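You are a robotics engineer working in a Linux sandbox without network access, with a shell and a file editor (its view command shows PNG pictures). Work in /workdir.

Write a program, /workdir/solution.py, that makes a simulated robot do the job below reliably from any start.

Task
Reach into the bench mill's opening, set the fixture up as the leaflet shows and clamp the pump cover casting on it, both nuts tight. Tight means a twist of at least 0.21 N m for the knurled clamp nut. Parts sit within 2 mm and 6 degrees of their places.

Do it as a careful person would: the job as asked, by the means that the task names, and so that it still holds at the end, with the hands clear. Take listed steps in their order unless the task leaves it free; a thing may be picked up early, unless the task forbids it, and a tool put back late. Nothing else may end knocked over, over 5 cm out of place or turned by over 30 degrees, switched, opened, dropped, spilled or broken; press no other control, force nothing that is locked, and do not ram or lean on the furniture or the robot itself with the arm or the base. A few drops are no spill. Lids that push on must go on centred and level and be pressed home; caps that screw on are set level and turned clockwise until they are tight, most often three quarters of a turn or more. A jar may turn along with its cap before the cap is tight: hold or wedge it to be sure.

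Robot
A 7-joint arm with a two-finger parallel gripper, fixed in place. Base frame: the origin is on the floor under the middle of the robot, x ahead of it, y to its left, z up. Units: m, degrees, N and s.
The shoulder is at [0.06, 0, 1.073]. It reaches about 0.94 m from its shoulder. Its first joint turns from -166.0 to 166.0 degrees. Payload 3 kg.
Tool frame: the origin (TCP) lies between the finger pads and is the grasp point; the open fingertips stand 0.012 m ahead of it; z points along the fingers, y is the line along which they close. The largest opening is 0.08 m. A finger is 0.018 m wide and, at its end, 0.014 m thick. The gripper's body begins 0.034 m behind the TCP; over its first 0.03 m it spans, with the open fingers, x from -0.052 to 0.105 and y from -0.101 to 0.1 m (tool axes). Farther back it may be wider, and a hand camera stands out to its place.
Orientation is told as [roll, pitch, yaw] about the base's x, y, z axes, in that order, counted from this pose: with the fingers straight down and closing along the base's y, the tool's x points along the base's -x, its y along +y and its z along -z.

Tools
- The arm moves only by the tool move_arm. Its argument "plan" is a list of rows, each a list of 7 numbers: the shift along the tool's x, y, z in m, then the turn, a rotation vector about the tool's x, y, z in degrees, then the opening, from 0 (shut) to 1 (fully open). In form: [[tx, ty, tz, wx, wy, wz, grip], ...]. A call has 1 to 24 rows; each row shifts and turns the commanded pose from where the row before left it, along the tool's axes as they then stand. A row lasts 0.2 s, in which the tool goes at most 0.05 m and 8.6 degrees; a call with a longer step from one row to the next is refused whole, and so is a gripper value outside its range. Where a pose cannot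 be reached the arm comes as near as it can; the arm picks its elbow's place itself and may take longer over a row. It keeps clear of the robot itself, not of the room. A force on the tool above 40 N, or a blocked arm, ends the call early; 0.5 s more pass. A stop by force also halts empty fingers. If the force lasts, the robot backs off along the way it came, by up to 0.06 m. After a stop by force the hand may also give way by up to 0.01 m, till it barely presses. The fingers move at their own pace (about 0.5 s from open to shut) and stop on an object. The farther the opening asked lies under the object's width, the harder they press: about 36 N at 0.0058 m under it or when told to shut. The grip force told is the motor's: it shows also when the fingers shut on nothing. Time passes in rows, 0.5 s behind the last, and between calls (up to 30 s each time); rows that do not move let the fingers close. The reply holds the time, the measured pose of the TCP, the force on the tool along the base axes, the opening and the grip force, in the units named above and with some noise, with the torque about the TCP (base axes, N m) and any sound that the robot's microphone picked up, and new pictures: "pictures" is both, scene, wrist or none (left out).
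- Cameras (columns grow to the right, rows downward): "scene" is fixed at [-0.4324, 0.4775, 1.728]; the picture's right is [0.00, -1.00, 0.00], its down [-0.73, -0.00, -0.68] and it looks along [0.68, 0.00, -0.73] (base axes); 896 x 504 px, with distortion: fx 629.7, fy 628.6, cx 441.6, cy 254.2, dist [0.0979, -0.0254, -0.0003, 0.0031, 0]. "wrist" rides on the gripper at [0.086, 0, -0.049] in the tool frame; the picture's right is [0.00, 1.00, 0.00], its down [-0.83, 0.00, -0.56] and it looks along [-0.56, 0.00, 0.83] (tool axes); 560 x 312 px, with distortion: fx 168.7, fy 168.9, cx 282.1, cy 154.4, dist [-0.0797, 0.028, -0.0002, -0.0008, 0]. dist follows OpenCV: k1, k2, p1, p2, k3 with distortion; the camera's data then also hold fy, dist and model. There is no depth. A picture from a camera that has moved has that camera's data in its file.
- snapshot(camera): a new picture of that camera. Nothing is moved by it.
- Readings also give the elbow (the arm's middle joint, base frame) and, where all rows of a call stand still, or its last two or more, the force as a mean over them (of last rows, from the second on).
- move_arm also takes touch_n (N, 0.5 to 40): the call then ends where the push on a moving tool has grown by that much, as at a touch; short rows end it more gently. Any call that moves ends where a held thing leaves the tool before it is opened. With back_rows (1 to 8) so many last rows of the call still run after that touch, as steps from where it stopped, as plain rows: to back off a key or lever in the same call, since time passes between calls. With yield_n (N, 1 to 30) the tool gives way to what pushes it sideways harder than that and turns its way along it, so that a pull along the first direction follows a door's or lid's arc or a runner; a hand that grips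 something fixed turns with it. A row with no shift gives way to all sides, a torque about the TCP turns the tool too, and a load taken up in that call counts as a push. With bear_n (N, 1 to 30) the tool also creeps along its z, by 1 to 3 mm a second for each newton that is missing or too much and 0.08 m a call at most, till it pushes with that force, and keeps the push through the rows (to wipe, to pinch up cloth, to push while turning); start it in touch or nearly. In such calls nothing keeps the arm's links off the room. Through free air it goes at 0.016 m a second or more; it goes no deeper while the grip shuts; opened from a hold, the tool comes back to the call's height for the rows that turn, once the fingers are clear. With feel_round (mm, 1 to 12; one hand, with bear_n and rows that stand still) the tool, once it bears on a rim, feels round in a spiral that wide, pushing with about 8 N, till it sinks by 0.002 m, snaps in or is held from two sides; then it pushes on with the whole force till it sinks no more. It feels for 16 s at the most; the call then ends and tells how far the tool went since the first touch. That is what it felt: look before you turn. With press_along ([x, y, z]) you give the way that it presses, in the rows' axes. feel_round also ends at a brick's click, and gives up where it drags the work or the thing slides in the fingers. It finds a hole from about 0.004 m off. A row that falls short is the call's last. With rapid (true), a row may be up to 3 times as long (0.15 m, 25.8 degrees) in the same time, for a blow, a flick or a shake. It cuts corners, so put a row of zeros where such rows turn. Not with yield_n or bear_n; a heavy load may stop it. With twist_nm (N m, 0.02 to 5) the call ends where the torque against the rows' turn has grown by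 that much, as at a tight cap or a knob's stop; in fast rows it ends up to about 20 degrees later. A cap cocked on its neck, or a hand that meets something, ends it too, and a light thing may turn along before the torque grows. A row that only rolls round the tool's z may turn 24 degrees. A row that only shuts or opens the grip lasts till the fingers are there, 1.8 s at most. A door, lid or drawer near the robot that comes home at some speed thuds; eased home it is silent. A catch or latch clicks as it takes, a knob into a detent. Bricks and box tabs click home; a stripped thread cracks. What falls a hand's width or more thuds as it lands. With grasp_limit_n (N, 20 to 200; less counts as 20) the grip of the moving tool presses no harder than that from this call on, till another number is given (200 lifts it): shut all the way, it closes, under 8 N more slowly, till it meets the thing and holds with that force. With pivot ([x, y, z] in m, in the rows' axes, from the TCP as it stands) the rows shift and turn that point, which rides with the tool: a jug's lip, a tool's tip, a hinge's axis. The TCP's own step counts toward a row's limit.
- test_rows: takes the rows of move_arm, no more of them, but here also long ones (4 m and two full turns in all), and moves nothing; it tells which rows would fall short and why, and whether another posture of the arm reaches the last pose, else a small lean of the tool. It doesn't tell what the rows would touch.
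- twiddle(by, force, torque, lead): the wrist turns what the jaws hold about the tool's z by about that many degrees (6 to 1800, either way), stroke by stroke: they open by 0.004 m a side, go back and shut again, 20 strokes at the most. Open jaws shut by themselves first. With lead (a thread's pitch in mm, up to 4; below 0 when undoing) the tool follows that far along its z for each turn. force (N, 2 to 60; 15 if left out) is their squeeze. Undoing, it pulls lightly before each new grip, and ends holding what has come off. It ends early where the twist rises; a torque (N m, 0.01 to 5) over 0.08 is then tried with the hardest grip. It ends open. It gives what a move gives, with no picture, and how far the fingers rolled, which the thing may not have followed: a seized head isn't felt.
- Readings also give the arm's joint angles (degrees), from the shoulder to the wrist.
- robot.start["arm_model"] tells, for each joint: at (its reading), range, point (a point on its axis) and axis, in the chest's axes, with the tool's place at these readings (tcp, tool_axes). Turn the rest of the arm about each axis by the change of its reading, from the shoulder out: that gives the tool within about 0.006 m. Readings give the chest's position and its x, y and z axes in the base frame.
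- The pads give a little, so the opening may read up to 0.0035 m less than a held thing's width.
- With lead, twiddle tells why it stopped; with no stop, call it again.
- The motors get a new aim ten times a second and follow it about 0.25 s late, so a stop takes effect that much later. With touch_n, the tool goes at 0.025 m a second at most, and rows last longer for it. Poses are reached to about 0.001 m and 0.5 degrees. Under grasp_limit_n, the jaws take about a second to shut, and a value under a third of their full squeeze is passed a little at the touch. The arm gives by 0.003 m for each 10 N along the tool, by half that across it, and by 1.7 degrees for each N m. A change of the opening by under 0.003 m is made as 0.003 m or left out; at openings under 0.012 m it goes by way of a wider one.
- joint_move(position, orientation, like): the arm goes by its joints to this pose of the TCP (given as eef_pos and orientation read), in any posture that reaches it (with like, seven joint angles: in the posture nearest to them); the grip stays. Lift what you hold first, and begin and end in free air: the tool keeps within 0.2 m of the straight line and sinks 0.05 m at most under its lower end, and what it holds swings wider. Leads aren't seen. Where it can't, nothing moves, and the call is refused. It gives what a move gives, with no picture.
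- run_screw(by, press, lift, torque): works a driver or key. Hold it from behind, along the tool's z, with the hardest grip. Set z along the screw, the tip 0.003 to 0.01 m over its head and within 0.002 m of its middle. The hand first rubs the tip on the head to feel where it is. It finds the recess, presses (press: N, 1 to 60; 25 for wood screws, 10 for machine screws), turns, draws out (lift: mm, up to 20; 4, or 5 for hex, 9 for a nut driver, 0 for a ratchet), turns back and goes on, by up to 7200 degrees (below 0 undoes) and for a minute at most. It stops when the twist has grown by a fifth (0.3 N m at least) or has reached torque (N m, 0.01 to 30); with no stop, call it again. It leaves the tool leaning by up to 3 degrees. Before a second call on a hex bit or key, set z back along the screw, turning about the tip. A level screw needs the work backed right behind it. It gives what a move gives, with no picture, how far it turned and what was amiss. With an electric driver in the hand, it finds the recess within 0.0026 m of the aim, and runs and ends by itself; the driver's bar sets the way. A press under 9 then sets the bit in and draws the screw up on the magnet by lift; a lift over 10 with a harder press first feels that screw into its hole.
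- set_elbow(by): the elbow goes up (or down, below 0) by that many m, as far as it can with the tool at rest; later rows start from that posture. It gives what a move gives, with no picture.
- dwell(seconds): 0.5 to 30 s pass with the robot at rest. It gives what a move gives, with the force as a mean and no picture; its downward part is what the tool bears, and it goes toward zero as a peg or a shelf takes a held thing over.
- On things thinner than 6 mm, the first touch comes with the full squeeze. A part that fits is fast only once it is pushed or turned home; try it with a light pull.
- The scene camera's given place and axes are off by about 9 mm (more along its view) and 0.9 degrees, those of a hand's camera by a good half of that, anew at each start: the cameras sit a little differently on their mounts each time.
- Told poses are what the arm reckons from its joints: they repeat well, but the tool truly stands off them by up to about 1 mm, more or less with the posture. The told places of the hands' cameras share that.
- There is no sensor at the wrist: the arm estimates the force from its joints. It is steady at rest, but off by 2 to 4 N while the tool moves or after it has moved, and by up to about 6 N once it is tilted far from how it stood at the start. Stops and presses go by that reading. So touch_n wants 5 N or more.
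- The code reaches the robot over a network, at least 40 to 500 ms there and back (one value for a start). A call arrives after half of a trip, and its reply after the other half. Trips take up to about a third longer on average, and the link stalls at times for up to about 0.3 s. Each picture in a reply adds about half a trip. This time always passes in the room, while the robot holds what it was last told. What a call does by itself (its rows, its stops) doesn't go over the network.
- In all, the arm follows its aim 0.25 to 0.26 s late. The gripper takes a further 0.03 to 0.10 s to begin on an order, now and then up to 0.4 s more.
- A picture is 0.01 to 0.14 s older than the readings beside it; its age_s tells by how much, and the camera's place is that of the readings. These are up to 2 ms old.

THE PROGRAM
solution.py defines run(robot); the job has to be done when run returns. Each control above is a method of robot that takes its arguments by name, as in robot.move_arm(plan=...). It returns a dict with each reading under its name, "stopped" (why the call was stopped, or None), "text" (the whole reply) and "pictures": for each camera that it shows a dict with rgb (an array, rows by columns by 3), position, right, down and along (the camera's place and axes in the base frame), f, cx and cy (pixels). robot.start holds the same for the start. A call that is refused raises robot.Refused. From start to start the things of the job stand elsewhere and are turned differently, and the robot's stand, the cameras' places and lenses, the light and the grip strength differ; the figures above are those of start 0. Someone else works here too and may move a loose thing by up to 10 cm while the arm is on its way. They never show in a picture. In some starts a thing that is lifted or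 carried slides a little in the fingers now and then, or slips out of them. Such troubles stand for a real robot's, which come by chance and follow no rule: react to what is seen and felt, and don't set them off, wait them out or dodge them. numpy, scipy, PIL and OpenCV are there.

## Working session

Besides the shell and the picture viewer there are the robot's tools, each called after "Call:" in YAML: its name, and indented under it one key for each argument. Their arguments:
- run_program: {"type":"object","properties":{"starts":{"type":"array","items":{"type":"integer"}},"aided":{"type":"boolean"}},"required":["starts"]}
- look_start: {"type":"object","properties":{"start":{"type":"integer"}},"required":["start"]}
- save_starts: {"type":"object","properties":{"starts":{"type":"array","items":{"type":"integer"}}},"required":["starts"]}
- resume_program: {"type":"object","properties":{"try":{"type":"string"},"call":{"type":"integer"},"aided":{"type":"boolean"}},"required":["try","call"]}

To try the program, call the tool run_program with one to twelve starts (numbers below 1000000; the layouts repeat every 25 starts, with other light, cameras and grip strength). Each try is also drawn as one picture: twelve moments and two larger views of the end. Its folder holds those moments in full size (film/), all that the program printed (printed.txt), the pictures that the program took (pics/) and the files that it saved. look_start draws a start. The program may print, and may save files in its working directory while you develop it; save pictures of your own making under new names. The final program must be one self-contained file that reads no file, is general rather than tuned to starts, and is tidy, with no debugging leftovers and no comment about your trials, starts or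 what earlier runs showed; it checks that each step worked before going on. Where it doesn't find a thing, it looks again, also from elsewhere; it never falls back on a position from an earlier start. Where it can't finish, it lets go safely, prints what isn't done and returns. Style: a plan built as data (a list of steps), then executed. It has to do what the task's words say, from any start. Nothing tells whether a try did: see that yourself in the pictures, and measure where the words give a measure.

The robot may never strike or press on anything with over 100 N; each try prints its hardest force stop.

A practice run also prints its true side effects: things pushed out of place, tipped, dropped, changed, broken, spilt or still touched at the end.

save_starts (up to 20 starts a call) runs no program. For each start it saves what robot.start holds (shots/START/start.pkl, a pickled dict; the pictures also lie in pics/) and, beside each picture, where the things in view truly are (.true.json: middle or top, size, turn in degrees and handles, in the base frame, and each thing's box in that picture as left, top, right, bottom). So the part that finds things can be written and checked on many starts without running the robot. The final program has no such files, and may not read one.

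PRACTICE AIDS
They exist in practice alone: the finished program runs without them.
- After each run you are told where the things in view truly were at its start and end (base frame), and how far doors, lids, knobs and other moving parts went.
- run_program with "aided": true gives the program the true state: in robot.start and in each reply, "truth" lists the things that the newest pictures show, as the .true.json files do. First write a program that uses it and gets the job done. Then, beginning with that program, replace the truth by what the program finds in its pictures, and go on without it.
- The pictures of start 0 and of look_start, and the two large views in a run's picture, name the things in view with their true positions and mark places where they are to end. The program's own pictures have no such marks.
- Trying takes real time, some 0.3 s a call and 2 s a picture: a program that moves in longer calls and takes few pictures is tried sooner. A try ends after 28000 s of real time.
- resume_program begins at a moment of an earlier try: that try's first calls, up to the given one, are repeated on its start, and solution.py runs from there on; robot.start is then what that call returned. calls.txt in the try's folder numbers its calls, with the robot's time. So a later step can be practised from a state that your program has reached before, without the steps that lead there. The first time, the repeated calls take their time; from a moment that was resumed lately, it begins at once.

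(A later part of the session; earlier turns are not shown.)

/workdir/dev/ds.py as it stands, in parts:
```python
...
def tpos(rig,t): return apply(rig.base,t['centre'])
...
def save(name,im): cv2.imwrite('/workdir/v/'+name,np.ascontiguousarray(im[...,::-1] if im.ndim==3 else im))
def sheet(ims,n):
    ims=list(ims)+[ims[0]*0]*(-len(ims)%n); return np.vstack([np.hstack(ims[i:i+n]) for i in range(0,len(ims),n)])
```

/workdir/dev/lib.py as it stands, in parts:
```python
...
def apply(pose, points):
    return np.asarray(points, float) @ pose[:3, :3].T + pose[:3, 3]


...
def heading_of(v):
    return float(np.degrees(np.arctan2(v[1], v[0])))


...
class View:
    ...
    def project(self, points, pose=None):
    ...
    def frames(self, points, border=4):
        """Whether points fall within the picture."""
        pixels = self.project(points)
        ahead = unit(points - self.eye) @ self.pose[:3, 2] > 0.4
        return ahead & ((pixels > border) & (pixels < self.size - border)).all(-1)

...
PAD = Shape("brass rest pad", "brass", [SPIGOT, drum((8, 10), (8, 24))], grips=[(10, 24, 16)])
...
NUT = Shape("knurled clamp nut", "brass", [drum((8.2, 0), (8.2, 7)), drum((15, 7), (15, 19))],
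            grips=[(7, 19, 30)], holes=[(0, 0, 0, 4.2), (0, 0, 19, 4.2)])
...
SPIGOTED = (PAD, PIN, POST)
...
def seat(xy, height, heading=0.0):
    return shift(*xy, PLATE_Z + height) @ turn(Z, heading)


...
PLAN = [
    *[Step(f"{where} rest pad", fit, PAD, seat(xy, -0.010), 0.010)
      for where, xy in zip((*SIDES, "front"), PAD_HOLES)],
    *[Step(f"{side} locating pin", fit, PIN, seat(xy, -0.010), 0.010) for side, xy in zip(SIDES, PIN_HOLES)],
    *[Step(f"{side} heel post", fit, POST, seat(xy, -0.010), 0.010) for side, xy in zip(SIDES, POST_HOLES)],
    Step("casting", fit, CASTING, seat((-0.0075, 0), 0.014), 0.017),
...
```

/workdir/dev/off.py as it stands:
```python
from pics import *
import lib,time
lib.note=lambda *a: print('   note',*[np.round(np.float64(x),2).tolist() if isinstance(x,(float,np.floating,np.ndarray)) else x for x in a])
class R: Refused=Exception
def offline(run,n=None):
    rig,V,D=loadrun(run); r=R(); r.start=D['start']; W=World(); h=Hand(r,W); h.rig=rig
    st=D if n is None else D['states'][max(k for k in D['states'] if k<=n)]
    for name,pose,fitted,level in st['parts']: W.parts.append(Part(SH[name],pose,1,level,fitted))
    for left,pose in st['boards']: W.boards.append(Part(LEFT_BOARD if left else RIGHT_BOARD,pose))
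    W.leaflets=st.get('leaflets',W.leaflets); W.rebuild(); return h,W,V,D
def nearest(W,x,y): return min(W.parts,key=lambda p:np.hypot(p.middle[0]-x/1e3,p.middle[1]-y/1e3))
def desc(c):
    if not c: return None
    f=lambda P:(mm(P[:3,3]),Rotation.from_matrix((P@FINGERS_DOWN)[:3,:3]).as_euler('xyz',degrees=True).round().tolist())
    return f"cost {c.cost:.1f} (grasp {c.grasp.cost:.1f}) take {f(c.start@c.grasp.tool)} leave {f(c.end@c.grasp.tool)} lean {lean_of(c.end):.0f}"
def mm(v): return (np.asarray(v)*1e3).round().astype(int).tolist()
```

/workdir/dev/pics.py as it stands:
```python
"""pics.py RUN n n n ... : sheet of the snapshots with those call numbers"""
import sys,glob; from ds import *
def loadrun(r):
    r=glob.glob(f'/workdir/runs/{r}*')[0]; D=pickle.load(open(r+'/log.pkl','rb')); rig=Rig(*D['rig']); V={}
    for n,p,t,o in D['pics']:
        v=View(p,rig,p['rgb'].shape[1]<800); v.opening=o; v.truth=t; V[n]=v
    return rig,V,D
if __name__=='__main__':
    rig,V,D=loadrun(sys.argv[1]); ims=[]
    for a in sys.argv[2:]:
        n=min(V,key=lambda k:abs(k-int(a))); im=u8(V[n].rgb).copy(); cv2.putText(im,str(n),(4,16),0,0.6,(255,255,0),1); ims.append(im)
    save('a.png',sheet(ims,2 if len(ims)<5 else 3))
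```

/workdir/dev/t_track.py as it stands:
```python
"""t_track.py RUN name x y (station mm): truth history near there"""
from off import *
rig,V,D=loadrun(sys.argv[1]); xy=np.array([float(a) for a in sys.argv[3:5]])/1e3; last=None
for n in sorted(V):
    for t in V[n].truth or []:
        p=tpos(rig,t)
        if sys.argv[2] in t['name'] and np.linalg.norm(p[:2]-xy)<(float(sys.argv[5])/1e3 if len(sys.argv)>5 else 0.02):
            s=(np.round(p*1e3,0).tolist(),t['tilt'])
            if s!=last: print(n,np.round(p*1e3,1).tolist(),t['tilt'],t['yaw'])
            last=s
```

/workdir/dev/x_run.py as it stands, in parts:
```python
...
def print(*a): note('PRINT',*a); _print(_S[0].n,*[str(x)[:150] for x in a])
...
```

Call:
run_program:
  starts: [149,150,151,152,153,154,155,156,157,158,159,160]
  aided: true

```text
start 149: the program ran to its end; ended at 2291 s after 1099 calls; force stops 0; side effects: none; picture: runs/031_start149/film.png
truly, at the start (base frame, m): brass rest pad middle [0.407, 0.34, 0.742], turned -44.0 degrees; brass rest pad middle [0.793, 0.272, 0.742], turned -38.0 degrees; brass rest pad middle [0.517, 0.507, 0.742], turned 176.0 degrees; locating pin middle [0.39, 0.488, 0.75], turned -127.0 degrees; heel post middle [0.583, 0.278, 0.755], turned -13.0 degrees; strap clamp middle [0.48, -0.255, 0.751], turned 106.0 degrees; thick washer middle [0.463, 0.39, 0.755], turned 0.0 degrees; locating pin middle [0.401, 0.105, 0.75], turned -64.0 degrees; heel post middle [0.43, 0.199, 0.75], turned 174.0 degrees; strap clamp middle [0.552, -0.34, 0.751], turned 128.0 degrees; thick washer middle [0.463, 0.33, 0.755], turned 0.0 degrees; pump cover casting middle [0.707, -0.34, 0.745], turned 63.0 degrees; knurled clamp nut middle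 [0.396, -0.308, 0.739], turned -101.0 degrees; knurled clamp nut middle [0.436, -0.173, 0.739], turned 172.0 degrees
truly, at the end (base frame, m): brass rest pad middle [0.581, 0.04, 0.837], turned 29.0 degrees; brass rest pad middle [0.626, 0.091, 0.837], turned -95.0 degrees; locating pin middle [0.59, 0.004, 0.846], turned -51.0 degrees; heel post middle [0.626, -0.076, 0.845], turned 77.0 degrees; strap clamp middle [0.626, 0.127, 0.863], turned 90.0 degrees; thick washer middle [0.626, -0.046, 0.871], turned 89.0 degrees; locating pin middle [0.59, 0.076, 0.846], turned -17.0 degrees; heel post middle [0.626, 0.156, 0.845], turned -86.0 degrees; strap clamp middle [0.626, -0.047, 0.863], turned -90.0 degrees; thick washer middle [0.626, 0.126, 0.871], turned 26.0 degrees; pump cover casting middle [0.616, 0.039, 0.864], turned -90.0 degrees; knurled clamp nut middle [0.626, 0.126, 0.883], turned -147.0 degrees; knurled clamp nut middle [0.626, -0.046, 0.883], turned -111.0 degrees; parts board middle [0.493, -0.275, 0.737], turned -90.0 degrees; parts board middle [0.548, 0.36, 0.743], turned -90.0 degrees
187 stock: missing ['heel post']
238 right rest pad: the brass rest pad left the fingers
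379 stock: missing ['heel post']
446 front rest pad: no free way for the arm
523 right locating pin: the fingers did not close on the locating pin as they should
541 right locating pin: the fingers did not close on the locating pin as they should
557 right locating pin: the fingers did not close on the locating pin as they should
573 right locating pin: the fingers did not close on the locating pin as they should
737 right heel post: the heel post left the fingers
1096 The fixture is set up and the casting is clamped.

start 150: the program ran to its end; ended at 1255 s after 535 calls; force stops 0; side effects: none; picture: runs/031_start150/film.png
truly, at the start (base frame, m): brass rest pad middle [0.107, 0.66, 0.742], turned -11.0 degrees; brass rest pad middle [0.051, 0.618, 0.742], turned 167.0 degrees; brass rest pad middle [0.224, 0.355, 0.742], turned -21.0 degrees; locating pin middle [0.158, 0.402, 0.75], turned 79.0 degrees; heel post middle [0.159, 0.695, 0.75], turned -97.0 degrees; strap clamp middle [0.552, 0.058, 0.751], turned 130.0 degrees; thick washer middle [0.122, 0.532, 0.755], turned 45.0 degrees; locating pin middle [0.27, 0.352, 0.75], turned 142.0 degrees; heel post middle [0.247, 0.317, 0.75], turned -55.0 degrees; strap clamp middle [0.605, 0.143, 0.751], turned 159.0 degrees; thick washer middle [0.165, 0.49, 0.755], turned 45.0 degrees; pump cover casting middle [0.753, 0.193, 0.745], turned -135.0 degrees; knurled clamp nut middle [0.609, -0.054, 0.739], turned 100.0 degrees; knurled clamp nut middle [0.474, 0.121, 0.739], turned 160.0 degrees
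truly, at the end (base frame, m): brass rest pad middle [0.453, 0.368, 0.837], turned -11.0 degrees; brass rest pad middle [0.449, 0.436, 0.837], turned -135.0 degrees; locating pin middle [0.485, 0.349, 0.845], turned 154.0 degrees; heel post middle [0.567, 0.318, 0.845], turned -1.0 degrees; strap clamp middle [0.547, 0.339, 0.863], turned -45.0 degrees; thick washer middle [0.546, 0.339, 0.871], turned 136.0 degrees; locating pin middle [0.434, 0.4, 0.845], turned 174.0 degrees; heel post middle [0.403, 0.482, 0.845], turned -76.0 degrees; strap clamp middle [0.424, 0.462, 0.863], turned 135.0 degrees; thick washer middle [0.424, 0.461, 0.871], turned 69.0 degrees; pump cover casting middle [0.479, 0.394, 0.864], turned -45.0 degrees; knurled clamp nut middle [0.546, 0.339, 0.883], turned 52.0 degrees; knurled clamp nut middle [0.424, 0.461, 0.883], turned 39.0 degrees; parts board middle [0.62, 0.075, 0.737], turned -47.0 degrees; parts board middle [0.204, 0.571, 0.743], turned -45.0 degrees
532 The fixture is set up and the casting is clamped.

start 151: the program ran to its end; ended at 1549 s after 644 calls; force stops 0; side effects: none; picture: runs/031_start151/film.png
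truly, at the start (base frame, m): brass rest pad middle [0.236, 0.263, 0.742], turned 149.0 degrees; brass rest pad middle [0.28, 0.274, 0.742], turned -58.0 degrees; brass rest pad middle [0.136, 0.589, 0.742], turned 113.0 degrees; locating pin middle [0.096, 0.609, 0.75], turned -54.0 degrees; heel post middle [0.193, 0.638, 0.75], turned -51.0 degrees; strap clamp middle [0.474, 0.059, 0.736], turned 144.0 degrees; thick washer middle [0.109, 0.441, 0.755], turned 45.0 degrees; locating pin middle [0.29, 0.235, 0.75], turned 122.0 degrees; heel post middle [0.411, 0.124, 0.75], turned 76.0 degrees; strap clamp middle [0.581, -0.073, 0.742], turned 131.0 degrees; thick washer middle [0.152, 0.399, 0.755], turned 45.0 degrees; pump cover casting middle [0.741, 0.14, 0.745], turned 177.0 degrees; knurled clamp nut middle [0.675, -0.064, 0.742], turned -153.0 degrees; knurled clamp nut middle [0.627, 0.055, 0.754], turned 11.0 degrees; parts board middle [0.19, 0.48, 0.743], turned -45.0 degrees
truly, at the end (base frame, m): brass rest pad middle [0.453, 0.298, 0.837], turned -56.0 degrees; brass rest pad middle [0.449, 0.366, 0.837], turned 135.0 degrees; locating pin middle [0.485, 0.279, 0.846], turned 30.0 degrees; heel post middle [0.403, 0.412, 0.845], turned 24.0 degrees; strap clamp middle [0.424, 0.392, 0.863], turned 135.0 degrees; thick washer middle [0.425, 0.39, 0.871], turned 143.0 degrees; locating pin middle [0.434, 0.33, 0.846], turned 148.0 degrees; heel post middle [0.567, 0.248, 0.845], turned -171.0 degrees; strap clamp middle [0.546, 0.269, 0.863], turned -45.0 degrees; thick washer middle [0.546, 0.268, 0.871], turned 55.0 degrees; pump cover casting middle [0.479, 0.324, 0.864], turned -45.0 degrees; knurled clamp nut middle [0.546, 0.269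, 0.883], turned 160.0 degrees; knurled clamp nut middle [0.424, 0.39, 0.883], turned -137.0 degrees; parts board middle [0.19, 0.481, 0.743], turned -45.0 degrees; parts board middle [0.624, 0.013, 0.737], turned -46.0 degrees
498 right washer: the thick washer left the fingers
641 The fixture is set up and the casting is clamped.

start 152: the program ran to its end; ended at 1414 s after 536 calls; force stops 0; side effects: none; picture: runs/031_start152/film.png
truly, at the start (base frame, m): brass rest pad middle [0.094, 0.808, 0.742], turned 58.0 degrees; brass rest pad middle [0.173, 0.394, 0.742], turned 171.0 degrees; brass rest pad middle [0.203, 0.571, 0.742], turned 21.0 degrees; locating pin middle [0.031, 0.454, 0.75], turned -62.0 degrees; heel post middle [-0.042, 0.632, 0.739], turned 44.0 degrees; strap clamp middle [0.474, 0.007, 0.742], turned -166.0 degrees; thick washer middle [0.016, 0.568, 0.755], turned 45.0 degrees; locating pin middle [0.091, 0.417, 0.75], turned 61.0 degrees; heel post middle [0.041, 0.802, 0.75], turned -174.0 degrees; strap clamp middle [0.249, 0.243, 0.736], turned 121.0 degrees; thick washer middle [0.059, 0.525, 0.755], turned 45.0 degrees; pump cover casting middle [0.648, 0.282, 0.745], turned 32.0 degrees; knurled clamp nut middle [0.553, 0.137, 0.754], turned 73.0 degrees; knurled clamp nut middle [0.49, 0.189, 0.754], turned -35.0 degrees
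truly, at the end (base frame, m): locating pin middle [0.329, 0.436, 0.846], turned -22.0 degrees; heel post middle [0.461, 0.353, 0.845], turned 87.0 degrees; strap clamp middle [0.44, 0.373, 0.863], turned -45.0 degrees; thick washer middle [0.319, 0.496, 0.871], turned 137.0 degrees; locating pin middle [0.38, 0.385, 0.846], turned 127.0 degrees; heel post middle [0.297, 0.518, 0.845], turned 60.0 degrees; strap clamp middle [0.318, 0.497, 0.863], turned 135.0 degrees; thick washer middle [0.44, 0.374, 0.871], turned 67.0 degrees; pump cover casting middle [0.373, 0.429, 0.864], turned -45.0 degrees; knurled clamp nut middle [0.44, 0.375, 0.883], turned -16.0 degrees; knurled clamp nut middle [0.318, 0.496, 0.883], turned 7.0 degrees; parts board middle [0.486, 0.123, 0.737], turned -54.0 degrees; parts board middle [0.098, 0.607, 0.743], turned -45.0 degrees
533 The fixture is set up and the casting is clamped.

start 153: the program ran to its end; ended at 2301 s after 1155 calls; force stops 0; side effects: none; picture: runs/031_start153/film.png
truly, at the start (base frame, m): brass rest pad middle [0.247, 0.234, 0.742], turned 53.0 degrees; brass rest pad middle [0.294, 0.236, 0.742], turned -119.0 degrees; brass rest pad middle [0.256, 0.32, 0.747], turned 92.0 degrees; locating pin middle [0.393, 0.521, 0.737], turned -49.0 degrees; heel post middle [0.19, 0.529, 0.75], turned 159.0 degrees; strap clamp middle [0.539, -0.075, 0.736], turned -61.0 degrees; thick washer middle [0.176, 0.397, 0.755], turned 41.0 degrees; locating pin middle [0.139, 0.481, 0.75], turned -28.0 degrees; heel post middle [0.377, 0.196, 0.75], turned -157.0 degrees; strap clamp middle [0.683, 0.014, 0.751], turned 133.0 degrees; thick washer middle [0.215, 0.352, 0.755], turned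 41.0 degrees; pump cover casting middle [0.832, 0.098, 0.745], turned -20.0 degrees; knurled clamp nut middle [0.477, 0.021, 0.739], turned -164.0 degrees; knurled clamp nut middle [0.663, -0.197, 0.739], turned -22.0 degrees
truly, at the end (base frame, m): locating pin middle [0.556, 0.208, 0.845], turned -5.0 degrees; heel post middle [0.474, 0.341, 0.845], turned -102.0 degrees; strap clamp middle [0.618, 0.197, 0.863], turned -46.0 degrees; thick washer middle [0.616, 0.198, 0.871], turned -9.0 degrees; locating pin middle [0.505, 0.259, 0.845], turned 6.0 degrees; heel post middle [0.638, 0.177, 0.845], turned -123.0 degrees; strap clamp middle [0.495, 0.321, 0.863], turned 135.0 degrees; thick washer middle [0.495, 0.32, 0.871], turned 87.0 degrees; pump cover casting middle [0.549, 0.252, 0.864], turned -45.0 degrees; knurled clamp nut middle [0.495, 0.32, 0.883], turned 112.0 degrees; knurled clamp nut middle [0.617, 0.198, 0.883], turned -115.0 degrees; parts board middle [0.668, -0.071, 0.737], turned -44.0 degrees; parts board middle [0.26, 0.433, 0.743], turned -49.0 degrees
432 left washer: the thick washer left the fingers
599 right washer: the fingers did not close on the thick washer as they should
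611 right washer: the fingers did not close on the thick washer as they should
617 right washer: the thick washer is no longer where it was
816 stock: missing ['thick washer']
816 right washer: no loose thick washer has been found
963 right washer: the fingers did not close on the thick washer as they should
969 right washer: the thick washer is no longer where it was
1042 left nut on its stud: the knurled clamp nut left the fingers
1152 The fixture is set up and the casting is clamped.

start 154: the program ran to its end; ended at 1499 s after 613 calls; force stops 0; side effects: none; picture: runs/031_start154/film.png
truly, at the start (base frame, m): brass rest pad middle [0.529, -0.138, 0.742], turned -38.0 degrees; brass rest pad middle [0.298, 0.015, 0.742], turned 84.0 degrees; brass rest pad middle [0.307, -0.087, 0.742], turned -170.0 degrees; locating pin middle [0.474, 0.092, 0.75], turned -26.0 degrees; heel post middle [0.326, -0.377, 0.75], turned 10.0 degrees; strap clamp middle [0.408, -0.7, 0.751], turned -155.0 degrees; thick washer middle [0.363, -0.01, 0.755], turned 0.0 degrees; locating pin middle [0.526, 0.057, 0.75], turned 174.0 degrees; heel post middle [0.407, 0.094, 0.75], turned -19.0 degrees; thick washer middle [0.363, -0.07, 0.755], turned 0.0 degrees; pump cover casting middle [0.603, -0.654, 0.745], turned -63.0 degrees; knurled clamp nut middle [0.29, -0.738, 0.739], turned -1.0 degrees; knurled clamp nut middle [0.284, -0.423, 0.739], turned -2.0 degrees; parts board middle [0.448, -0.04, 0.743], turned -90.0 degrees
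truly, at the end (base frame, m): brass rest pad middle [0.481, -0.36, 0.837], turned -82.0 degrees; brass rest pad middle [0.526, -0.309, 0.837], turned 109.0 degrees; locating pin middle [0.49, -0.324, 0.845], turned 7.0 degrees; heel post middle [0.526, -0.476, 0.845], turned 73.0 degrees; strap clamp middle [0.526, -0.272, 0.863], turned 89.0 degrees; thick washer middle [0.526, -0.445, 0.871], turned 92.0 degrees; locating pin middle [0.49, -0.396, 0.845], turned 171.0 degrees; heel post middle [0.526, -0.244, 0.845], turned 167.0 degrees; strap clamp middle [0.525, -0.447, 0.863], turned -90.0 degrees; thick washer middle [0.526, -0.273, 0.871], turned 112.0 degrees; pump cover casting middle [0.517, -0.36, 0.864], turned -90.0 degrees; knurled clamp nut middle [0.526, -0.446, 0.883], turned -97.0 degrees; knurled clamp nut middle [0.526, -0.274, 0.883], turned -98.0 degrees; parts board middle [0.384, -0.666, 0.737], turned -93.0 degrees; parts board middle [0.448, -0.04, 0.743], turned -90.0 degrees
168 right rest pad: no free way for the arm
610 The fixture is set up and the casting is clamped.

start 155: the program ran to its end; ended at 1488 s after 634 calls; force stops 0; side effects: none; picture: runs/031_start155/film.png
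truly, at the start (base frame, m): brass rest pad middle [0.463, 0.187, 0.742], turned 84.0 degrees; brass rest pad middle [0.513, 0.441, 0.746], turned -134.0 degrees; brass rest pad middle [0.45, 0.388, 0.742], turned -28.0 degrees; locating pin middle [0.556, 0.512, 0.75], turned -180.0 degrees; heel post middle [0.471, 0.065, 0.75], turned 117.0 degrees; strap clamp middle [0.464, -0.271, 0.751], turned 21.0 degrees; thick washer middle [0.513, 0.39, 0.755], turned 0.0 degrees; locating pin middle [0.645, 0.261, 0.75], turned 127.0 degrees; heel post middle [0.668, 0.504, 0.75], turned -167.0 degrees; strap clamp middle [0.475, 0.001, 0.736], turned -11.0 degrees; thick washer middle [0.513, 0.33, 0.755], turned 0.0 degrees; pump cover casting middle [0.731, -0.282, 0.745], turned 141.0 degrees; knurled clamp nut middle [0.473, -0.123, 0.739], turned 31.0 degrees
truly, at the end (base frame, m): locating pin middle [0.64, 0.076, 0.845], turned -152.0 degrees; heel post middle [0.676, 0.156, 0.845], turned -168.0 degrees; strap clamp middle [0.676, 0.127, 0.863], turned 90.0 degrees; thick washer middle [0.676, 0.126, 0.871], turned 89.0 degrees; locating pin middle [0.64, 0.004, 0.845], turned 127.0 degrees; heel post middle [0.676, -0.076, 0.845], turned -13.0 degrees; strap clamp middle [0.676, -0.048, 0.863], turned -90.0 degrees; thick washer middle [0.676, -0.046, 0.871], turned 29.0 degrees; pump cover casting middle [0.666, 0.04, 0.864], turned -90.0 degrees; knurled clamp nut middle [0.676, -0.046, 0.883], turned -160.0 degrees; knurled clamp nut middle [0.676, 0.126, 0.883], turned -11.0 degrees; parts board middle [0.53, -0.289, 0.737], turned -91.0 degrees; parts board middle [0.598, 0.36, 0.743], turned -90.0 degrees
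255 right locating pin: the locating pin has turned in the fingers
333 right heel post: the heel post left the fingers
631 The fixture is set up and the casting is clamped.

start 156: the program ran to its end; ended at 1224 s after 476 calls; force stops 0; side effects: none; picture: runs/031_start156/film.png
truly, at the start (base frame, m): brass rest pad middle [0.247, 0.369, 0.742], turned 55.0 degrees; brass rest pad middle [0.214, 0.602, 0.747], turned -50.0 degrees; brass rest pad middle [0.261, 0.294, 0.742], turned -160.0 degrees; locating pin middle [0.085, 0.593, 0.75], turned 155.0 degrees; heel post middle [0.095, 0.658, 0.75], turned -107.0 degrees; strap clamp middle [0.748, 0.047, 0.751], turned 172.0 degrees; thick washer middle [0.177, 0.49, 0.755], turned 46.0 degrees; locating pin middle [0.234, 0.719, 0.75], turned -98.0 degrees; heel post middle [0.144, 0.689, 0.75], turned 155.0 degrees; strap clamp middle [0.645, 0.112, 0.751], turned -71.0 degrees; thick washer middle [0.22, 0.448, 0.755], turned 46.0 degrees; pump cover casting middle [0.799, 0.202, 0.745], turned 22.0 degrees; knurled clamp nut middle [0.49, 0.104, 0.739], turned -56.0 degrees; knurled clamp nut middle [0.637, -0.084, 0.739], turned -64.0 degrees
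truly, at the end (base frame, m): brass rest pad middle [0.484, 0.401, 0.837], turned -74.0 degrees; brass rest pad middle [0.489, 0.333, 0.837], turned -53.0 degrees; locating pin middle [0.47, 0.365, 0.845], turned -166.0 degrees; heel post middle [0.439, 0.447, 0.845], turned -43.0 degrees; strap clamp middle [0.582, 0.304, 0.863], turned -45.0 degrees; thick washer middle [0.46, 0.425, 0.871], turned 133.0 degrees; locating pin middle [0.521, 0.314, 0.845], turned -22.0 degrees; heel post middle [0.603, 0.283, 0.845], turned -111.0 degrees; strap clamp middle [0.46, 0.426, 0.863], turned 135.0 degrees; thick washer middle [0.581, 0.303, 0.871], turned 59.0 degrees; pump cover casting middle [0.514, 0.358, 0.864], turned -45.0 degrees; knurled clamp nut middle [0.46, 0.426, 0.883], turned -140.0 degrees; knurled clamp nut middle [0.581, 0.304, 0.883], turned -105.0 degrees; parts board middle [0.257, 0.53, 0.743], turned -44.0 degrees; parts board middle [0.666, 0.044, 0.737], turned -48.0 degrees
473 The fixture is set up and the casting is clamped.

start 157: the program ran to its end; ended at 1660 s after 759 calls; force stops 0; side effects: none; picture: runs/031_start157/film.png
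truly, at the start (base frame, m): brass rest pad middle [0.738, 0.422, 0.742], turned -116.0 degrees; brass rest pad middle [0.538, 0.439, 0.742], turned -165.0 degrees; brass rest pad middle [0.711, 0.209, 0.738], turned 3.0 degrees; locating pin middle [0.511, 0.106, 0.75], turned 70.0 degrees; heel post middle [0.495, 0.149, 0.75], turned 145.0 degrees; strap clamp middle [0.649, -0.274, 0.751], turned 140.0 degrees; thick washer middle [0.563, 0.34, 0.755], turned 0.0 degrees; locating pin middle [0.661, 0.226, 0.75], turned 44.0 degrees; heel post middle [0.504, 0.246, 0.75], turned -174.0 degrees; strap clamp middle [0.535, 0.026, 0.736], turned 59.0 degrees; thick washer middle [0.563, 0.28, 0.755], turned 0.0 degrees; pump cover casting middle [0.767, -0.34, 0.745], turned -91.0 degrees; knurled clamp nut middle [0.553, -0.227, 0.739], turned 2.0 degrees; knurled clamp nut middle [0.852, -0.332, 0.739], turned -171.0 degrees
truly, at the end (base frame, m): brass rest pad middle [0.681, -0.01, 0.837], turned 72.0 degrees; locating pin middle [0.69, 0.026, 0.846], turned -66.0 degrees; heel post middle [0.726, 0.106, 0.845], turned -123.0 degrees; strap clamp middle [0.727, 0.078, 0.863], turned 90.0 degrees; thick washer middle [0.726, 0.076, 0.871], turned 94.0 degrees; locating pin middle [0.69, -0.046, 0.845], turned -56.0 degrees; strap clamp middle [0.725, -0.097, 0.863], turned -90.0 degrees; pump cover casting middle [0.717, -0.011, 0.864], turned -90.0 degrees; knurled clamp nut middle [0.726, 0.076, 0.883], turned 103.0 degrees; parts board middle [0.593, -0.325, 0.737], turned -90.0 degrees; parts board middle [0.648, 0.31, 0.743], turned -90.0 degrees
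432 casting: the pump cover casting left the fingers
589 left washer: the thick washer left the fingers
756 The fixture is set up and the casting is clamped.

start 158: the program ran to its end; ended at 1492 s after 629 calls; force stops 0; side effects: none; picture: runs/031_start158/film.png
truly, at the start (base frame, m): brass rest pad middle [0.069, 0.83, 0.742], turned 75.0 degrees; brass rest pad middle [-0.002, 0.563, 0.742], turned -98.0 degrees; brass rest pad middle [0.055, 0.711, 0.742], turned 47.0 degrees; locating pin middle [0.209, 0.383, 0.75], turned -121.0 degrees; heel post middle [0.172, 0.396, 0.75], turned -118.0 degrees; thick washer middle [0.052, 0.603, 0.755], turned 45.0 degrees; locating pin middle [0.148, 0.79, 0.75], turned 54.0 degrees; heel post middle [0.054, 0.762, 0.75], turned -125.0 degrees; strap clamp middle [0.669, 0.126, 0.744], turned -57.0 degrees; thick washer middle [0.094, 0.561, 0.755], turned 45.0 degrees; pump cover casting middle [0.715, 0.281, 0.745], turned 141.0 degrees; knurled clamp nut middle [0.623, 0.087, 0.739], turned 112.0 degrees; knurled clamp nut middle [0.446, 0.098, 0.739], turned 81.0 degrees
truly, at the end (base frame, m): locating pin middle [0.364, 0.472, 0.846], turned 103.0 degrees; heel post middle [0.332, 0.553, 0.845], turned -58.0 degrees; strap clamp middle [0.475, 0.409, 0.863], turned -45.0 degrees; thick washer middle [0.354, 0.532, 0.871], turned 143.0 degrees; locating pin middle [0.415, 0.421, 0.846], turned 42.0 degrees; strap clamp middle [0.353, 0.533, 0.863], turned 136.0 degrees; thick washer middle [0.476, 0.41, 0.871], turned 70.0 degrees; pump cover casting middle [0.408, 0.465, 0.864], turned -45.0 degrees; knurled clamp nut middle [0.354, 0.532, 0.883], turned 100.0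 degrees; knurled clamp nut middle [0.475, 0.41, 0.883], turned 23.0 degrees; parts board middle [0.558, 0.16, 0.737], turned -33.0 degrees; parts board middle [0.133, 0.642, 0.743], turned -45.0 degrees
82 left rest pad: the brass rest pad is no longer where it was
224 front rest pad: the brass rest pad does not lie as it did
626 The fixture is set up and the casting is clamped.

start 159: the program ran to its end; ended at 1498 s after 692 calls; force stops 0; side effects: none; picture: runs/031_start159/film.png
truly, at the start (base frame, m): brass rest pad middle [0.054, 0.721, 0.742], turned 147.0 degrees; brass rest pad middle [0.361, 0.721, 0.742], turned -26.0 degrees; brass rest pad middle [0.245, 0.399, 0.742], turned 107.0 degrees; locating pin middle [0.17, 0.506, 0.75], turned -164.0 degrees; heel post middle [0.108, 0.513, 0.75], turned -141.0 degrees; strap clamp middle [0.465, 0.178, 0.736], turned 64.0 degrees; thick washer middle [0.087, 0.639, 0.755], turned 45.0 degrees; locating pin middle [0.276, 0.359, 0.75], turned -141.0 degrees; heel post middle [0.284, 0.431, 0.75], turned -69.0 degrees; strap clamp middle [0.687, 0.169, 0.748], turned -36.0 degrees; thick washer middle [0.129, 0.596, 0.755], turned 45.0 degrees; pump cover casting middle [0.714, 0.278, 0.745], turned -45.0 degrees; knurled clamp nut middle [0.544, 0.104, 0.743], turned 135.0 degrees
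truly, at the end (base frame, m): brass rest pad middle [0.413, 0.542, 0.837], turned -139.0 degrees; brass rest pad middle [0.418, 0.475, 0.837], turned -139.0 degrees; locating pin middle [0.399, 0.506, 0.846], turned 84.0 degrees; heel post middle [0.368, 0.588, 0.845], turned -75.0 degrees; strap clamp middle [0.511, 0.444, 0.863], turned -45.0 degrees; thick washer middle [0.51, 0.445, 0.871], turned -11.0 degrees; locating pin middle [0.45, 0.455, 0.845], turned -67.0 degrees; heel post middle [0.532, 0.424, 0.845], turned -31.0 degrees; strap clamp middle [0.389, 0.567, 0.863], turned 135.0 degrees; thick washer middle [0.389, 0.567, 0.871], turned 70.0 degrees; pump cover casting middle [0.444, 0.5, 0.864], turned -45.0 degrees; knurled clamp nut middle [0.511, 0.445, 0.883], turned 68.0 degrees; knurled clamp nut middle [0.389, 0.567, 0.883], turned -153.0 degrees; parts board middle [0.585, 0.184, 0.737], turned -41.0 degrees; parts board middle [0.168, 0.677, 0.743], turned -45.0 degrees
146 front rest pad: the brass rest pad is no longer where it was
493 left washer: the thick washer left the fingers
689 The fixture is set up and the casting is clamped.

start 160: the program ran to its end; ended at 1544 s after 579 calls; force stops 0; side effects: none; picture: runs/031_start160/film.png
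truly, at the start (base frame, m): brass rest pad middle [0.308, 0.81, 0.742], turned 110.0 degrees; brass rest pad middle [0.138, 0.587, 0.742], turned 6.0 degrees; brass rest pad middle [0.268, 0.437, 0.742], turned -82.0 degrees; locating pin middle [0.162, 0.722, 0.75], turned -159.0 degrees; heel post middle [0.476, 0.646, 0.75], turned -29.0 degrees; strap clamp middle [0.531, 0.205, 0.736], turned 25.0 degrees; thick washer middle [0.228, 0.568, 0.755], turned 45.0 degrees; locating pin middle [0.398, 0.574, 0.75], turned 169.0 degrees; heel post middle [0.358, 0.38, 0.75], turned 13.0 degrees; strap clamp middle [0.835, 0.081, 0.736], turned -34.0 degrees; thick washer middle [0.271, 0.525, 0.755], turned 45.0 degrees; pump cover casting middle [0.84, 0.262, 0.745], turned 11.0 degrees; knurled clamp nut middle [0.474, 0.252, 0.739], turned -173.0 degrees; knurled clamp nut middle [0.633, 0.156, 0.754], turned -146.0 degrees
truly, at the end (base frame, m): brass rest pad middle [0.559, 0.404, 0.837], turned 83.0 degrees; locating pin middle [0.54, 0.436, 0.846], turned -121.0 degrees; heel post middle [0.673, 0.353, 0.845], turned 117.0 degrees; strap clamp middle [0.529, 0.497, 0.863], turned 134.0 degrees; thick washer middle [0.651, 0.375, 0.871], turned 133.0 degrees; locating pin middle [0.591, 0.385, 0.845], turned 78.0 degrees; heel post middle [0.509, 0.518, 0.845], turned 78.0 degrees; strap clamp middle [0.652, 0.373, 0.863], turned -45.0 degrees; thick washer middle [0.53, 0.496, 0.871], turned 68.0 degrees; pump cover casting middle [0.585, 0.429, 0.864], turned -45.0 degrees; knurled clamp nut middle [0.53, 0.496, 0.883], turned -69.0 degrees; knurled clamp nut middle [0.652, 0.375, 0.883], turned -106.0 degrees; parts board middle [0.699, 0.121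, 0.737], turned -50.0 degrees; parts board middle [0.31, 0.607, 0.743], turned -45.0 degrees
576 The fixture is set up and the casting is clamped.
```

```bash
cd /workdir/dev; cat > t_ok.py <<'E'
"""worst true offsets (mm, deg) at the last sighting of each fitted part, relative to the fixture as the pads/pins/posts give it"""
from off import *
import sys
for run in [r.split('/')[-1] for a in sys.argv[1:] for r in sorted(glob.glob(f'/workdir/runs/{a}*'))]:
    rig,V,D=loadrun(run); last={}
    steps=[s for s in PLAN if 'on its stud' not in s.name]
    for n in sorted(V):
        for t in V[n].truth or []:
            p=tpos(rig,t)
            if t['name'] in SH and p[2]>0.83 and abs(p[1])<0.14:
                k=min((s for s in steps if s.shape.name==t['name']),key=lambda s:np.linalg.norm(s.seat[:2,3]-p[:2]))
                c=apply(k.seat,(k.shape.corners.min(0)+k.shape.corners.max(0))/2)
                if np.linalg.norm(p-c)<0.012: last[k.name]=(p-c,0 if k.shape.spins else (t['yaw']+heading_of(rig.base[:,0])-heading_of(k.seat[:,0])+45)%90-45,t['tilt'],k.shape)
    ref=np.mean([d for d,a,t,s in last.values() if s in SPIGOTED],0)*(1,1,0)
    w=max(last,key=lambda k:np.linalg.norm((last[k][0]-ref)[:2]))
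    print(run,len(last),'of 14; worst xy',w,'%.1f'%(np.linalg.norm((last[w][0]-ref)[:2])*1e3),'z %.1f'%(1e3*max(abs(v[0][2]) for v in last.values())),'yaw %.0f'%max(abs(v[1]) for v in last.values()),'tilt',{k:v[2] for k,v in last.items() if v[2]>2})
E
python t_ok.py 026 027 029 031
```

```text
026_start109 2 of 14; worst xy left rest pad 0.3 z 0.0 yaw 0 tilt {}
026_start116 14 of 14; worst xy left locating pin 1.0 z 0.5 yaw 0 tilt {}
026_start118 14 of 14; worst xy right washer 1.2 z 0.5 yaw 2 tilt {'right locating pin': 3}
026_start119 14 of 14; worst xy right washer 1.1 z 0.5 yaw 1 tilt {}
026_start120 14 of 14; worst xy right strap clamp 0.8 z 0.5 yaw 0 tilt {}
026_start124 14 of 14; worst xy casting 1.2 z 0.5 yaw 0 tilt {}
027_start125 14 of 14; worst xy left strap clamp 1.6 z 0.5 yaw 0 tilt {}
027_start126 14 of 14; worst xy right strap clamp 1.1 z 0.5 yaw 0 tilt {}
027_start127 14 of 14; worst xy right heel post 2.0 z 5.0 yaw 2 tilt {'right locating pin': 3, 'right heel post': 179, 'right strap clamp': 7, 'right washer': 6}
027_start128 14 of 14; worst xy right washer 1.4 z 0.5 yaw 0 tilt {}
027_start129 14 of 14; worst xy right strap clamp 1.3 z 0.5 yaw 0 tilt {'left locating pin': 3}
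027_start130 14 of 14; worst xy left strap clamp 1.0 z 0.5 yaw 0 tilt {}
027_start131 14 of 14; worst xy right strap clamp 1.8 z 0.5 yaw 2 tilt {'right locating pin': 3}
027_start132 14 of 14; worst xy right strap clamp 1.7 z 0.5 yaw 0 tilt {}
027_start133 14 of 14; worst xy left strap clamp 1.5 z 0.5 yaw 0 tilt {}
027_start134 14 of 14; worst xy left strap clamp 1.5 z 0.5 yaw 1 tilt {}
027_start135 14 of 14; worst xy left washer 0.8 z 0.5 yaw 0 tilt {}
027_start136 14 of 14; worst xy left strap clamp 0.9 z 0.5 yaw 0 tilt {}
029_start137 14 of 14; worst xy casting 0.8 z 0.5 yaw 0 tilt {}
029_start138 14 of 14; worst xy left strap clamp 1.5 z 0.5 yaw 0 tilt {'right locating pin': 3}
029_start139 14 of 14; worst xy casting 0.8 z 0.5 yaw 0 tilt {}
029_start140 14 of 14; worst xy left strap clamp 1.4 z 0.5 yaw 0 tilt {'left locating pin': 3}
029_start141 14 of 14; worst xy left washer 1.0 z 0.5 yaw 0 tilt {}
029_start142 14 of 14; worst xy left washer 1.2 z 0.5 yaw 2 tilt {}
029_start143 14 of 14; worst xy right nut tight 1.1 z 0.5 yaw 0 tilt {}
029_start144 14 of 14; worst xy right washer 1.2 z 0.5 yaw 1 tilt {}
029_start145 14 of 14; worst xy casting 1.0 z 0.5 yaw 1 tilt {}
029_start146 14 of 14; worst xy left heel post 1.0 z 0.5 yaw 1 tilt {}
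029_start147 13 of 14; worst xy right strap clamp 1.1 z 7.5 yaw 0 tilt {}
029_start148 14 of 14; worst xy right strap clamp 1.6 z 0.5 yaw 0 tilt {}
031_start149 14 of 14; worst xy casting 1.0 z 0.5 yaw 0 tilt {}
031_start150 14 of 14; worst xy casting 1.3 z 0.5 yaw 0 tilt {}
031_start151 14 of 14; worst xy casting 1.4 z 0.5 yaw 0 tilt {}
031_start152 14 of 14; worst xy right strap clamp 1.4 z 0.5 yaw 0 tilt {}
031_start153 14 of 14; worst xy right washer 0.8 z 0.5 yaw 1 tilt {'right washer': 180}
031_start154 14 of 14; worst xy left strap clamp 1.0 z 0.5 yaw 1 tilt {}
031_start155 14 of 14; worst xy right strap clamp 1.1 z 0.5 yaw 0 tilt {}
031_start156 14 of 14; worst xy right washer 1.1 z 0.5 yaw 0 tilt {}
031_start157 14 of 14; worst xy left strap clamp 1.6 z 0.5 yaw 0 tilt {}
031_start158 14 of 14; worst xy right strap clamp 1.6 z 0.5 yaw 1 tilt {'left locating pin': 3}
031_start159 14 of 14; worst xy casting 1.4 z 0.5 yaw 0 tilt {'right washer': 180}
031_start160 14 of 14; worst xy right strap clamp 1.7 z 0.5 yaw 1 tilt {}
```

```bash
cd /workdir/dev; ./lg 031_start149 1 740 170 | grep "#\|STOP" | grep -v "truehold\|# hold\|# last\|# seat" | cut -c1-330 | head -70; python t_track.py 031_start149 pin 0 0 900 | awk '{k=int($2*0) $2 $3} !(k in s){s[k]=1; print}' | head -20
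```

```text
   # leaflet [220.94,262.92] 18.52 0.33 0.25
   # leaflet [220.47,263.26] 17.65 0.57 0.72
   # stock casting[77,-380]/0/0.55 clamp[-76,-380]/0/0.61 clamp[-148,-294]/0/0.59 nut[-232,-348]/0/0.72 nut[-192,-212]/0/0.65 post[-194,159]/0/0.52 pad[-106,467]/0/0.75 p
   # PRINT stock: missing [heel post]
   # STEP left rest pad cpu 74.01
   # plan brass rest pad [-106.29,467.11,742.0] 0.0 0.73 0.92
208 {plan: 12,touch_n: 6} p=[0.4,51.3,849.2] o=[0.1,-0.1,75.2] F=[-1.6,-1.1,0.6] gap=14.6 STOP 12 touch
   # STEP right rest pad cpu 79.14
   # plan brass rest pad [168.96,230.43,742.0] 0.0 0.77 None
   # plan brass rest pad [-217.07,300.22,742.0] 0.0 0.7 1.16
238 J p=[-154.3,222.4,881.9] o=[0.0,0.0,1.9] F=[-2.3,0.2,-1.0] gap=0.0 STOP the held thing left the tool
   # PRINT right rest pad: the brass rest pad left the fingers
   # leaflet [224.88,262.69] 18.4 0.41 0.39
   # leaflet [221.95,263.34] 18.46 0.53 0.83
   # stock casting[77,-380]/0/0.55 clamp[-76,-380]/0/0.61 clamp[-148,-294]/0/0.59 nut[-232,-348]/0/0.72 nut[-192,-212]/0/0.65 post[-194,159]/0/0.52 pad[169,230]/0/0.77 wa
   # PRINT stock: missing [heel post]
   # plan brass rest pad [-174.81,250.98,757.0] 0.0 0.59 0.92
   # STEP front rest pad cpu 122.72
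   # plan brass rest pad [168.78,230.79,742.0] 0.0 0.74 None
   # tidy None None None None False 12.6
   # plan brass rest pad [145.67,229.14,742.0] 0.0 0.69 8.47
   # PRINT front rest pad: no free way for the arm
450 {plan: 21,touch_n: 6} p=[12.6,337.7,771.5] o=[-0.1,-34.7,17.3] F=[-2.2,-1.1,1.5] gap=14.6 STOP 12 touch
   # plan brass rest pad [18.01,338.98,756.97] 0.26 0.62 0.92
   # STEP left locating pin cpu 164.0
   # plan locating pin [-223.94,65.64,750.5] 0.0 0.59 2.22
   # STEP right locating pin cpu 168.86
   # plan locating pin [-41.18,226.34,737.0] 90.0 0.53 None
   # tidy False 0.0 10.01 90.0 False False
   # PRINT right locating pin: the fingers did not close on the locating pin as they should
   # plan locating pin [-39.83,225.12,737.0] 90.0 0.59 None
   # tidy False 0.0 19.34 90.0 False False
   # PRINT right locating pin: the fingers did not close on the locating pin as they should
   # plan locating pin [-39.36,228.67,744.74] 85.92 0.57 9.01
   # PRINT right locating pin: the fingers did not close on the locating pin as they should
   # plan locating pin [-40.94,225.02,737.0] 90.0 0.59 None
   # tidy False 0.0 25.16 90.0 False False
   # PRINT right locating pin: the fingers did not close on the locating pin as they should
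   # leaflet [221.29,263.09] 18.69 0.53 0.44
   # stock casting[78,-379]/0/0.55 clamp[-75,-380]/0/0.63 clamp[-148,-295]/0/0.64 nut[-191,-213]/0/0.67 nut[-232,-348]/0/0.68 post[-41,225]/70/0.52 post[-194,159]/0/0.53 
   # plan locating pin [-233.57,448.56,750.5] 0.0 0.7 1.34
630 {plan: 12,touch_n: 6} p=[-35.9,-36.2,858.1] o=[0.2,0.1,75.2] F=[-1.5,0.2,-0.6] gap=12.9 STOP 9 touch
631 {bear_n: 10,pa,plan: 2,feel_round: 3} p=[-36.4,-36.2,849.1] o=[-0.8,-0.3,75.3] F=[0.1,1.5,-0.2] gap=12.9 STOP 2: it sank and bears again,or is held from two sides
   # STEP left heel post cpu 221.37
   # plan heel post [-194.57,159.83,750.5] 0.0 0.63 0.77
   # STEP right heel post cpu 227.27
   # plan heel post [-41.4,224.78,739.39] 68.11 0.52 None
   # tidy False 0.0 11.14 90.0 False False
   # plan heel post [17.77,339.66,754.0] 90.0 0.5 7.47
708 {plan: 12,touch_n: 6} p=[-5.7,-122.3,857.3] o=[0.9,64.8,-134.3] F=[-2.1,-1.3,0.5] gap=16.5 STOP 12 touch
   # tidy False 0.0 13.38 90.0 False False
737 J p=[-5.4,-121.2,898.9] o=[-0.0,65.1,-135.1] F=[-2.9,-1.2,-1.8] gap=0.0 STOP the held thing left the tool
   # PRINT right heel post: the heel post left the fingers
2 [-232.8, 449.9, 750.0] 0 -127.0
2 [-223.7, 66.9, 750.0] 0 -64.0
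499 [-34.8, 37.0, 868.0] 0 -17.0
628 [-35.2, -35.0, 868.0] 0 -51.0
911 [-35.2, -36.0, 846.0] 2 -51.0
911 [-35.8, 36.0, 846.0] 3 -17.0
992 [-35.8, 37.0, 846.0] 2 -17.0
```

```bash
cd /workdir/dev; cat > t_bias.py <<'E'
from off import *
import collections
B=collections.defaultdict(list)
for run in [r.split('/')[-1] for a in sys.argv[1:] for r in sorted(glob.glob(f'/workdir/runs/{a}*'))]:
    if run in('026_start109','027_start127','029_start147'): continue
    rig,V,D=loadrun(run); last={}
    steps=[s for s in PLAN if 'on its stud' not in s.name]
    for n in sorted(V):
        for t in V[n].truth or []:
            p=tpos(rig,t)
            if t['name'] in SH and p[2]>0.83 and abs(p[1])<0.14:
                k=min((s for s in steps if s.shape.name==t['name']),key=lambda s:np.linalg.norm(s.seat[:2,3]-p[:2]))
                c=apply(k.seat,(k.shape.corners.min(0)+k.shape.corners.max(0))/2)
                if np.linalg.norm(p-c)<0.012: last[k.name]=(p-c,k.shape)
    ref=np.mean([d for d,s in last.values() if s in (PAD,NUT)],0)*(1,1,0)
    for k,(d,s) in last.items(): B[k].append((d-ref)[:2]*1e3)
for k,v in B.items(): v=np.array(v); print(k,len(v),v.mean(0).round(2),v.std(0).round(2),v.min(0).round(1),v.max(0).round(1))
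E
python t_bias.py 026 027 029 031; ./lg 031_start153 425 1050 170 | grep "#\|STOP" | grep -v "truehold\|# hold\|# seat\|leaflet" | cut -c1-230 | head -50; python t_track.py 031_start153 washer 0 0 900 | awk '{k=$2 $3 $4} !(k in s){s[k]=1; print}' | head -20
```

```text
left rest pad 39 [ 0.05 -0.03] [0.25 0.21] [-0.5 -0.5] [0.6 0.5]
right rest pad 39 [-0.1   0.05] [0.22 0.23] [-0.6 -0.8] [0.3 0.4]
front rest pad 39 [-0.01  0.11] [0.23 0.2 ] [-0.5 -0.4] [0.6 0.7]
left locating pin 39 [0.11 0.06] [0.4  0.37] [-0.8 -0.9] [1.3 1.2]
right locating pin 39 [0.07 0.06] [0.35 0.4 ] [-0.7 -0.9] [1.  1.2]
left heel post 39 [ 0.16 -0.01] [0.35 0.2 ] [-0.5 -0.5] [1.1 0.4]
right heel post 39 [-0.14 -0.05] [0.4  0.22] [-0.9 -0.6] [0.5 0.3]
casting 39 [0.33 0.1 ] [0.56 0.57] [-0.9 -0.9] [1.5 1.1]
left strap clamp 39 [0.28 0.1 ] [0.6  0.57] [-1.2 -1.2] [1.3 1.4]
right strap clamp 39 [-0.2  -0.06] [0.72 0.61] [-1.5 -1.4] [1.1 1. ]
left washer 39 [0.23 0.03] [0.4  0.47] [-1. -1.] [1. 1.]
right washer 39 [-0.25  0.  ] [0.41 0.57] [-1.3 -1. ] [0.5 1.2]
left nut tight 39 [ 0.08 -0.01] [0.37 0.21] [-1.  -0.5] [0.9 0.3]
right nut tight 39 [-0.02 -0.12] [0.32 0.22] [-0.6 -0.7] [0.9 0.4]
   # plan thick washer [-170.11,366.76,755.5] 0.0 0.48 1.24
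   # last 1.0 0.47 0.81
432 {plan: 4} p=[-170.7,366.9,794.9] o=[0.1,0.1,-2.5] F=[1.0,1.4,-2.1] gap=0.0 STOP 4: the held thing left the tool
   # PRINT left washer: the thick washer left the fingers
   # stock nut[-224,-112]/0/0.69 nut[-247,-397]/0/0.61 washer[-175,309]/0/0.60 washer[-166,376]/0/0.35
   # plan thick washer [-174.85,307.42,755.5] 0.0 0.49 1.65
   # last 1.0 0.38 1.58
   # STEP right washer cpu 182.72
   # plan thick washer [-165.23,376.09,747.5] 0.0 0.31 2.44
   # last 1.0 0.3 3.02
   # PRINT right washer: the fingers did not close on the thick washer as they should
   # plan thick washer [-162.83,372.67,747.5] 0.0 0.33 2.44
   # last 1.0 0.34 1.73
   # PRINT right washer: the fingers did not close on the thick washer as they should
   # PRINT right washer: the thick washer is no longer where it was
   # stock nut[-224,-112]/0/0.69 nut[-247,-397]/0/0.61
   # PRINT stock: missing [thick washer]
   # PRINT right washer: no loose thick washer has been found
   # stock nut[-225,-112]/0/0.68 nut[-247,-397]/0/0.62 washer[-162,372]/0/0.36
   # plan thick washer [-163.88,373.56,747.5] 0.0 0.32 2.44
   # last 1.0 0.29 0.38
   # PRINT right washer: the fingers did not close on the thick washer as they should
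   # PRINT right washer: the thick washer is no longer where it was
   # stock nut[-225,-112]/0/0.68 nut[-247,-397]/0/0.62 washer[-144,388]/0/0.65
   # plan thick washer [-143.93,387.48,747.5] 0.0 0.6 2.44
   # last 1.0 0.49 0.86
   # STEP left nut on its stud cpu 269.46
   # plan knurled clamp nut [-223.94,-112.99,739.5] 0.0 0.64 0.77
   # last 1.0 0.6 0.59
1042 J p=[-224.0,-112.9,798.1] o=[0.1,-0.2,3.4] F=[1.5,0.5,-2.2] gap=0.0 STOP the held thing left the tool
   # PRINT left nut on its stud: the knurled clamp nut left the fingers
2 [-170.9, 366.9, 755.0] 0 41.0
2 [-175.2, 307.5, 755.0] 0 41.0
437 [-167.4, 377.5, 754.0] 38 -33.0
581 [0.8, 86.1, 905.0] 3 87.0
586 [0.1, 86.8, 871.0] 0 87.0
603 [-163.2, 374.6, 754.0] 40 -37.0
615 [-161.7, 373.2, 754.0] 39 -61.0
967 [-144.8, 388.8, 747.0] 180 -66.0
1020 [0.1, -84.3, 905.0] 180 -9.0
1025 [0.1, -85.7, 871.0] 180 -9.0
1138 [0.8, -85.0, 871.0] 180 -9.0
1150 [-0.6, -85.0, 871.0] 180 -9.0
```

```bash
cd /workdir/dev; ./lg 031_start153 586 620 120 | grep -n "snap\|#" | head -3; grep -n "snap" ../runs/031_start153/calls.log | awk -F'[: ]' '$2>586 && $2<620{printf "%s ",$2}'; cat > t_a.py <<'E'
from off import *
h,W,V,D=offline('031_start153',590)
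ims=[]
for n in sorted(V):
    v=V[n]
    for t in v.truth or []:
        p=tpos(h.rig,t)
        if t['name']=='thick washer' and 20<t['tilt']<60 and np.linalg.norm(p-v.eye)<0.15 and v.frames(p[None],40)[0]:
            u=v.project(p[None])[0].round().astype(int)
            im=cv2.resize(u8(v.rgb[u[1]-35:u[1]+35,u[0]-35:u[0]+35]),None,fx=4,fy=4,interpolation=cv2.INTER_CUBIC); cv2.putText(im,str(n),(2,16),0,0.6,(255,0,0),1); ims.append(im)
print(len(ims)); save('a.png',sheet(ims[:20],5))
E
python t_a.py
```

```text
2:   # seat thick washer 0.52 [0.93,0.29,-0.0] 0.0 False
3:   # STEP right washer cpu 182.72
7:   # plan thick washer [-165.23,376.09,747.5] 0.0 0.31 2.44
588 591 593 596 603 605 608 615 617 24
```

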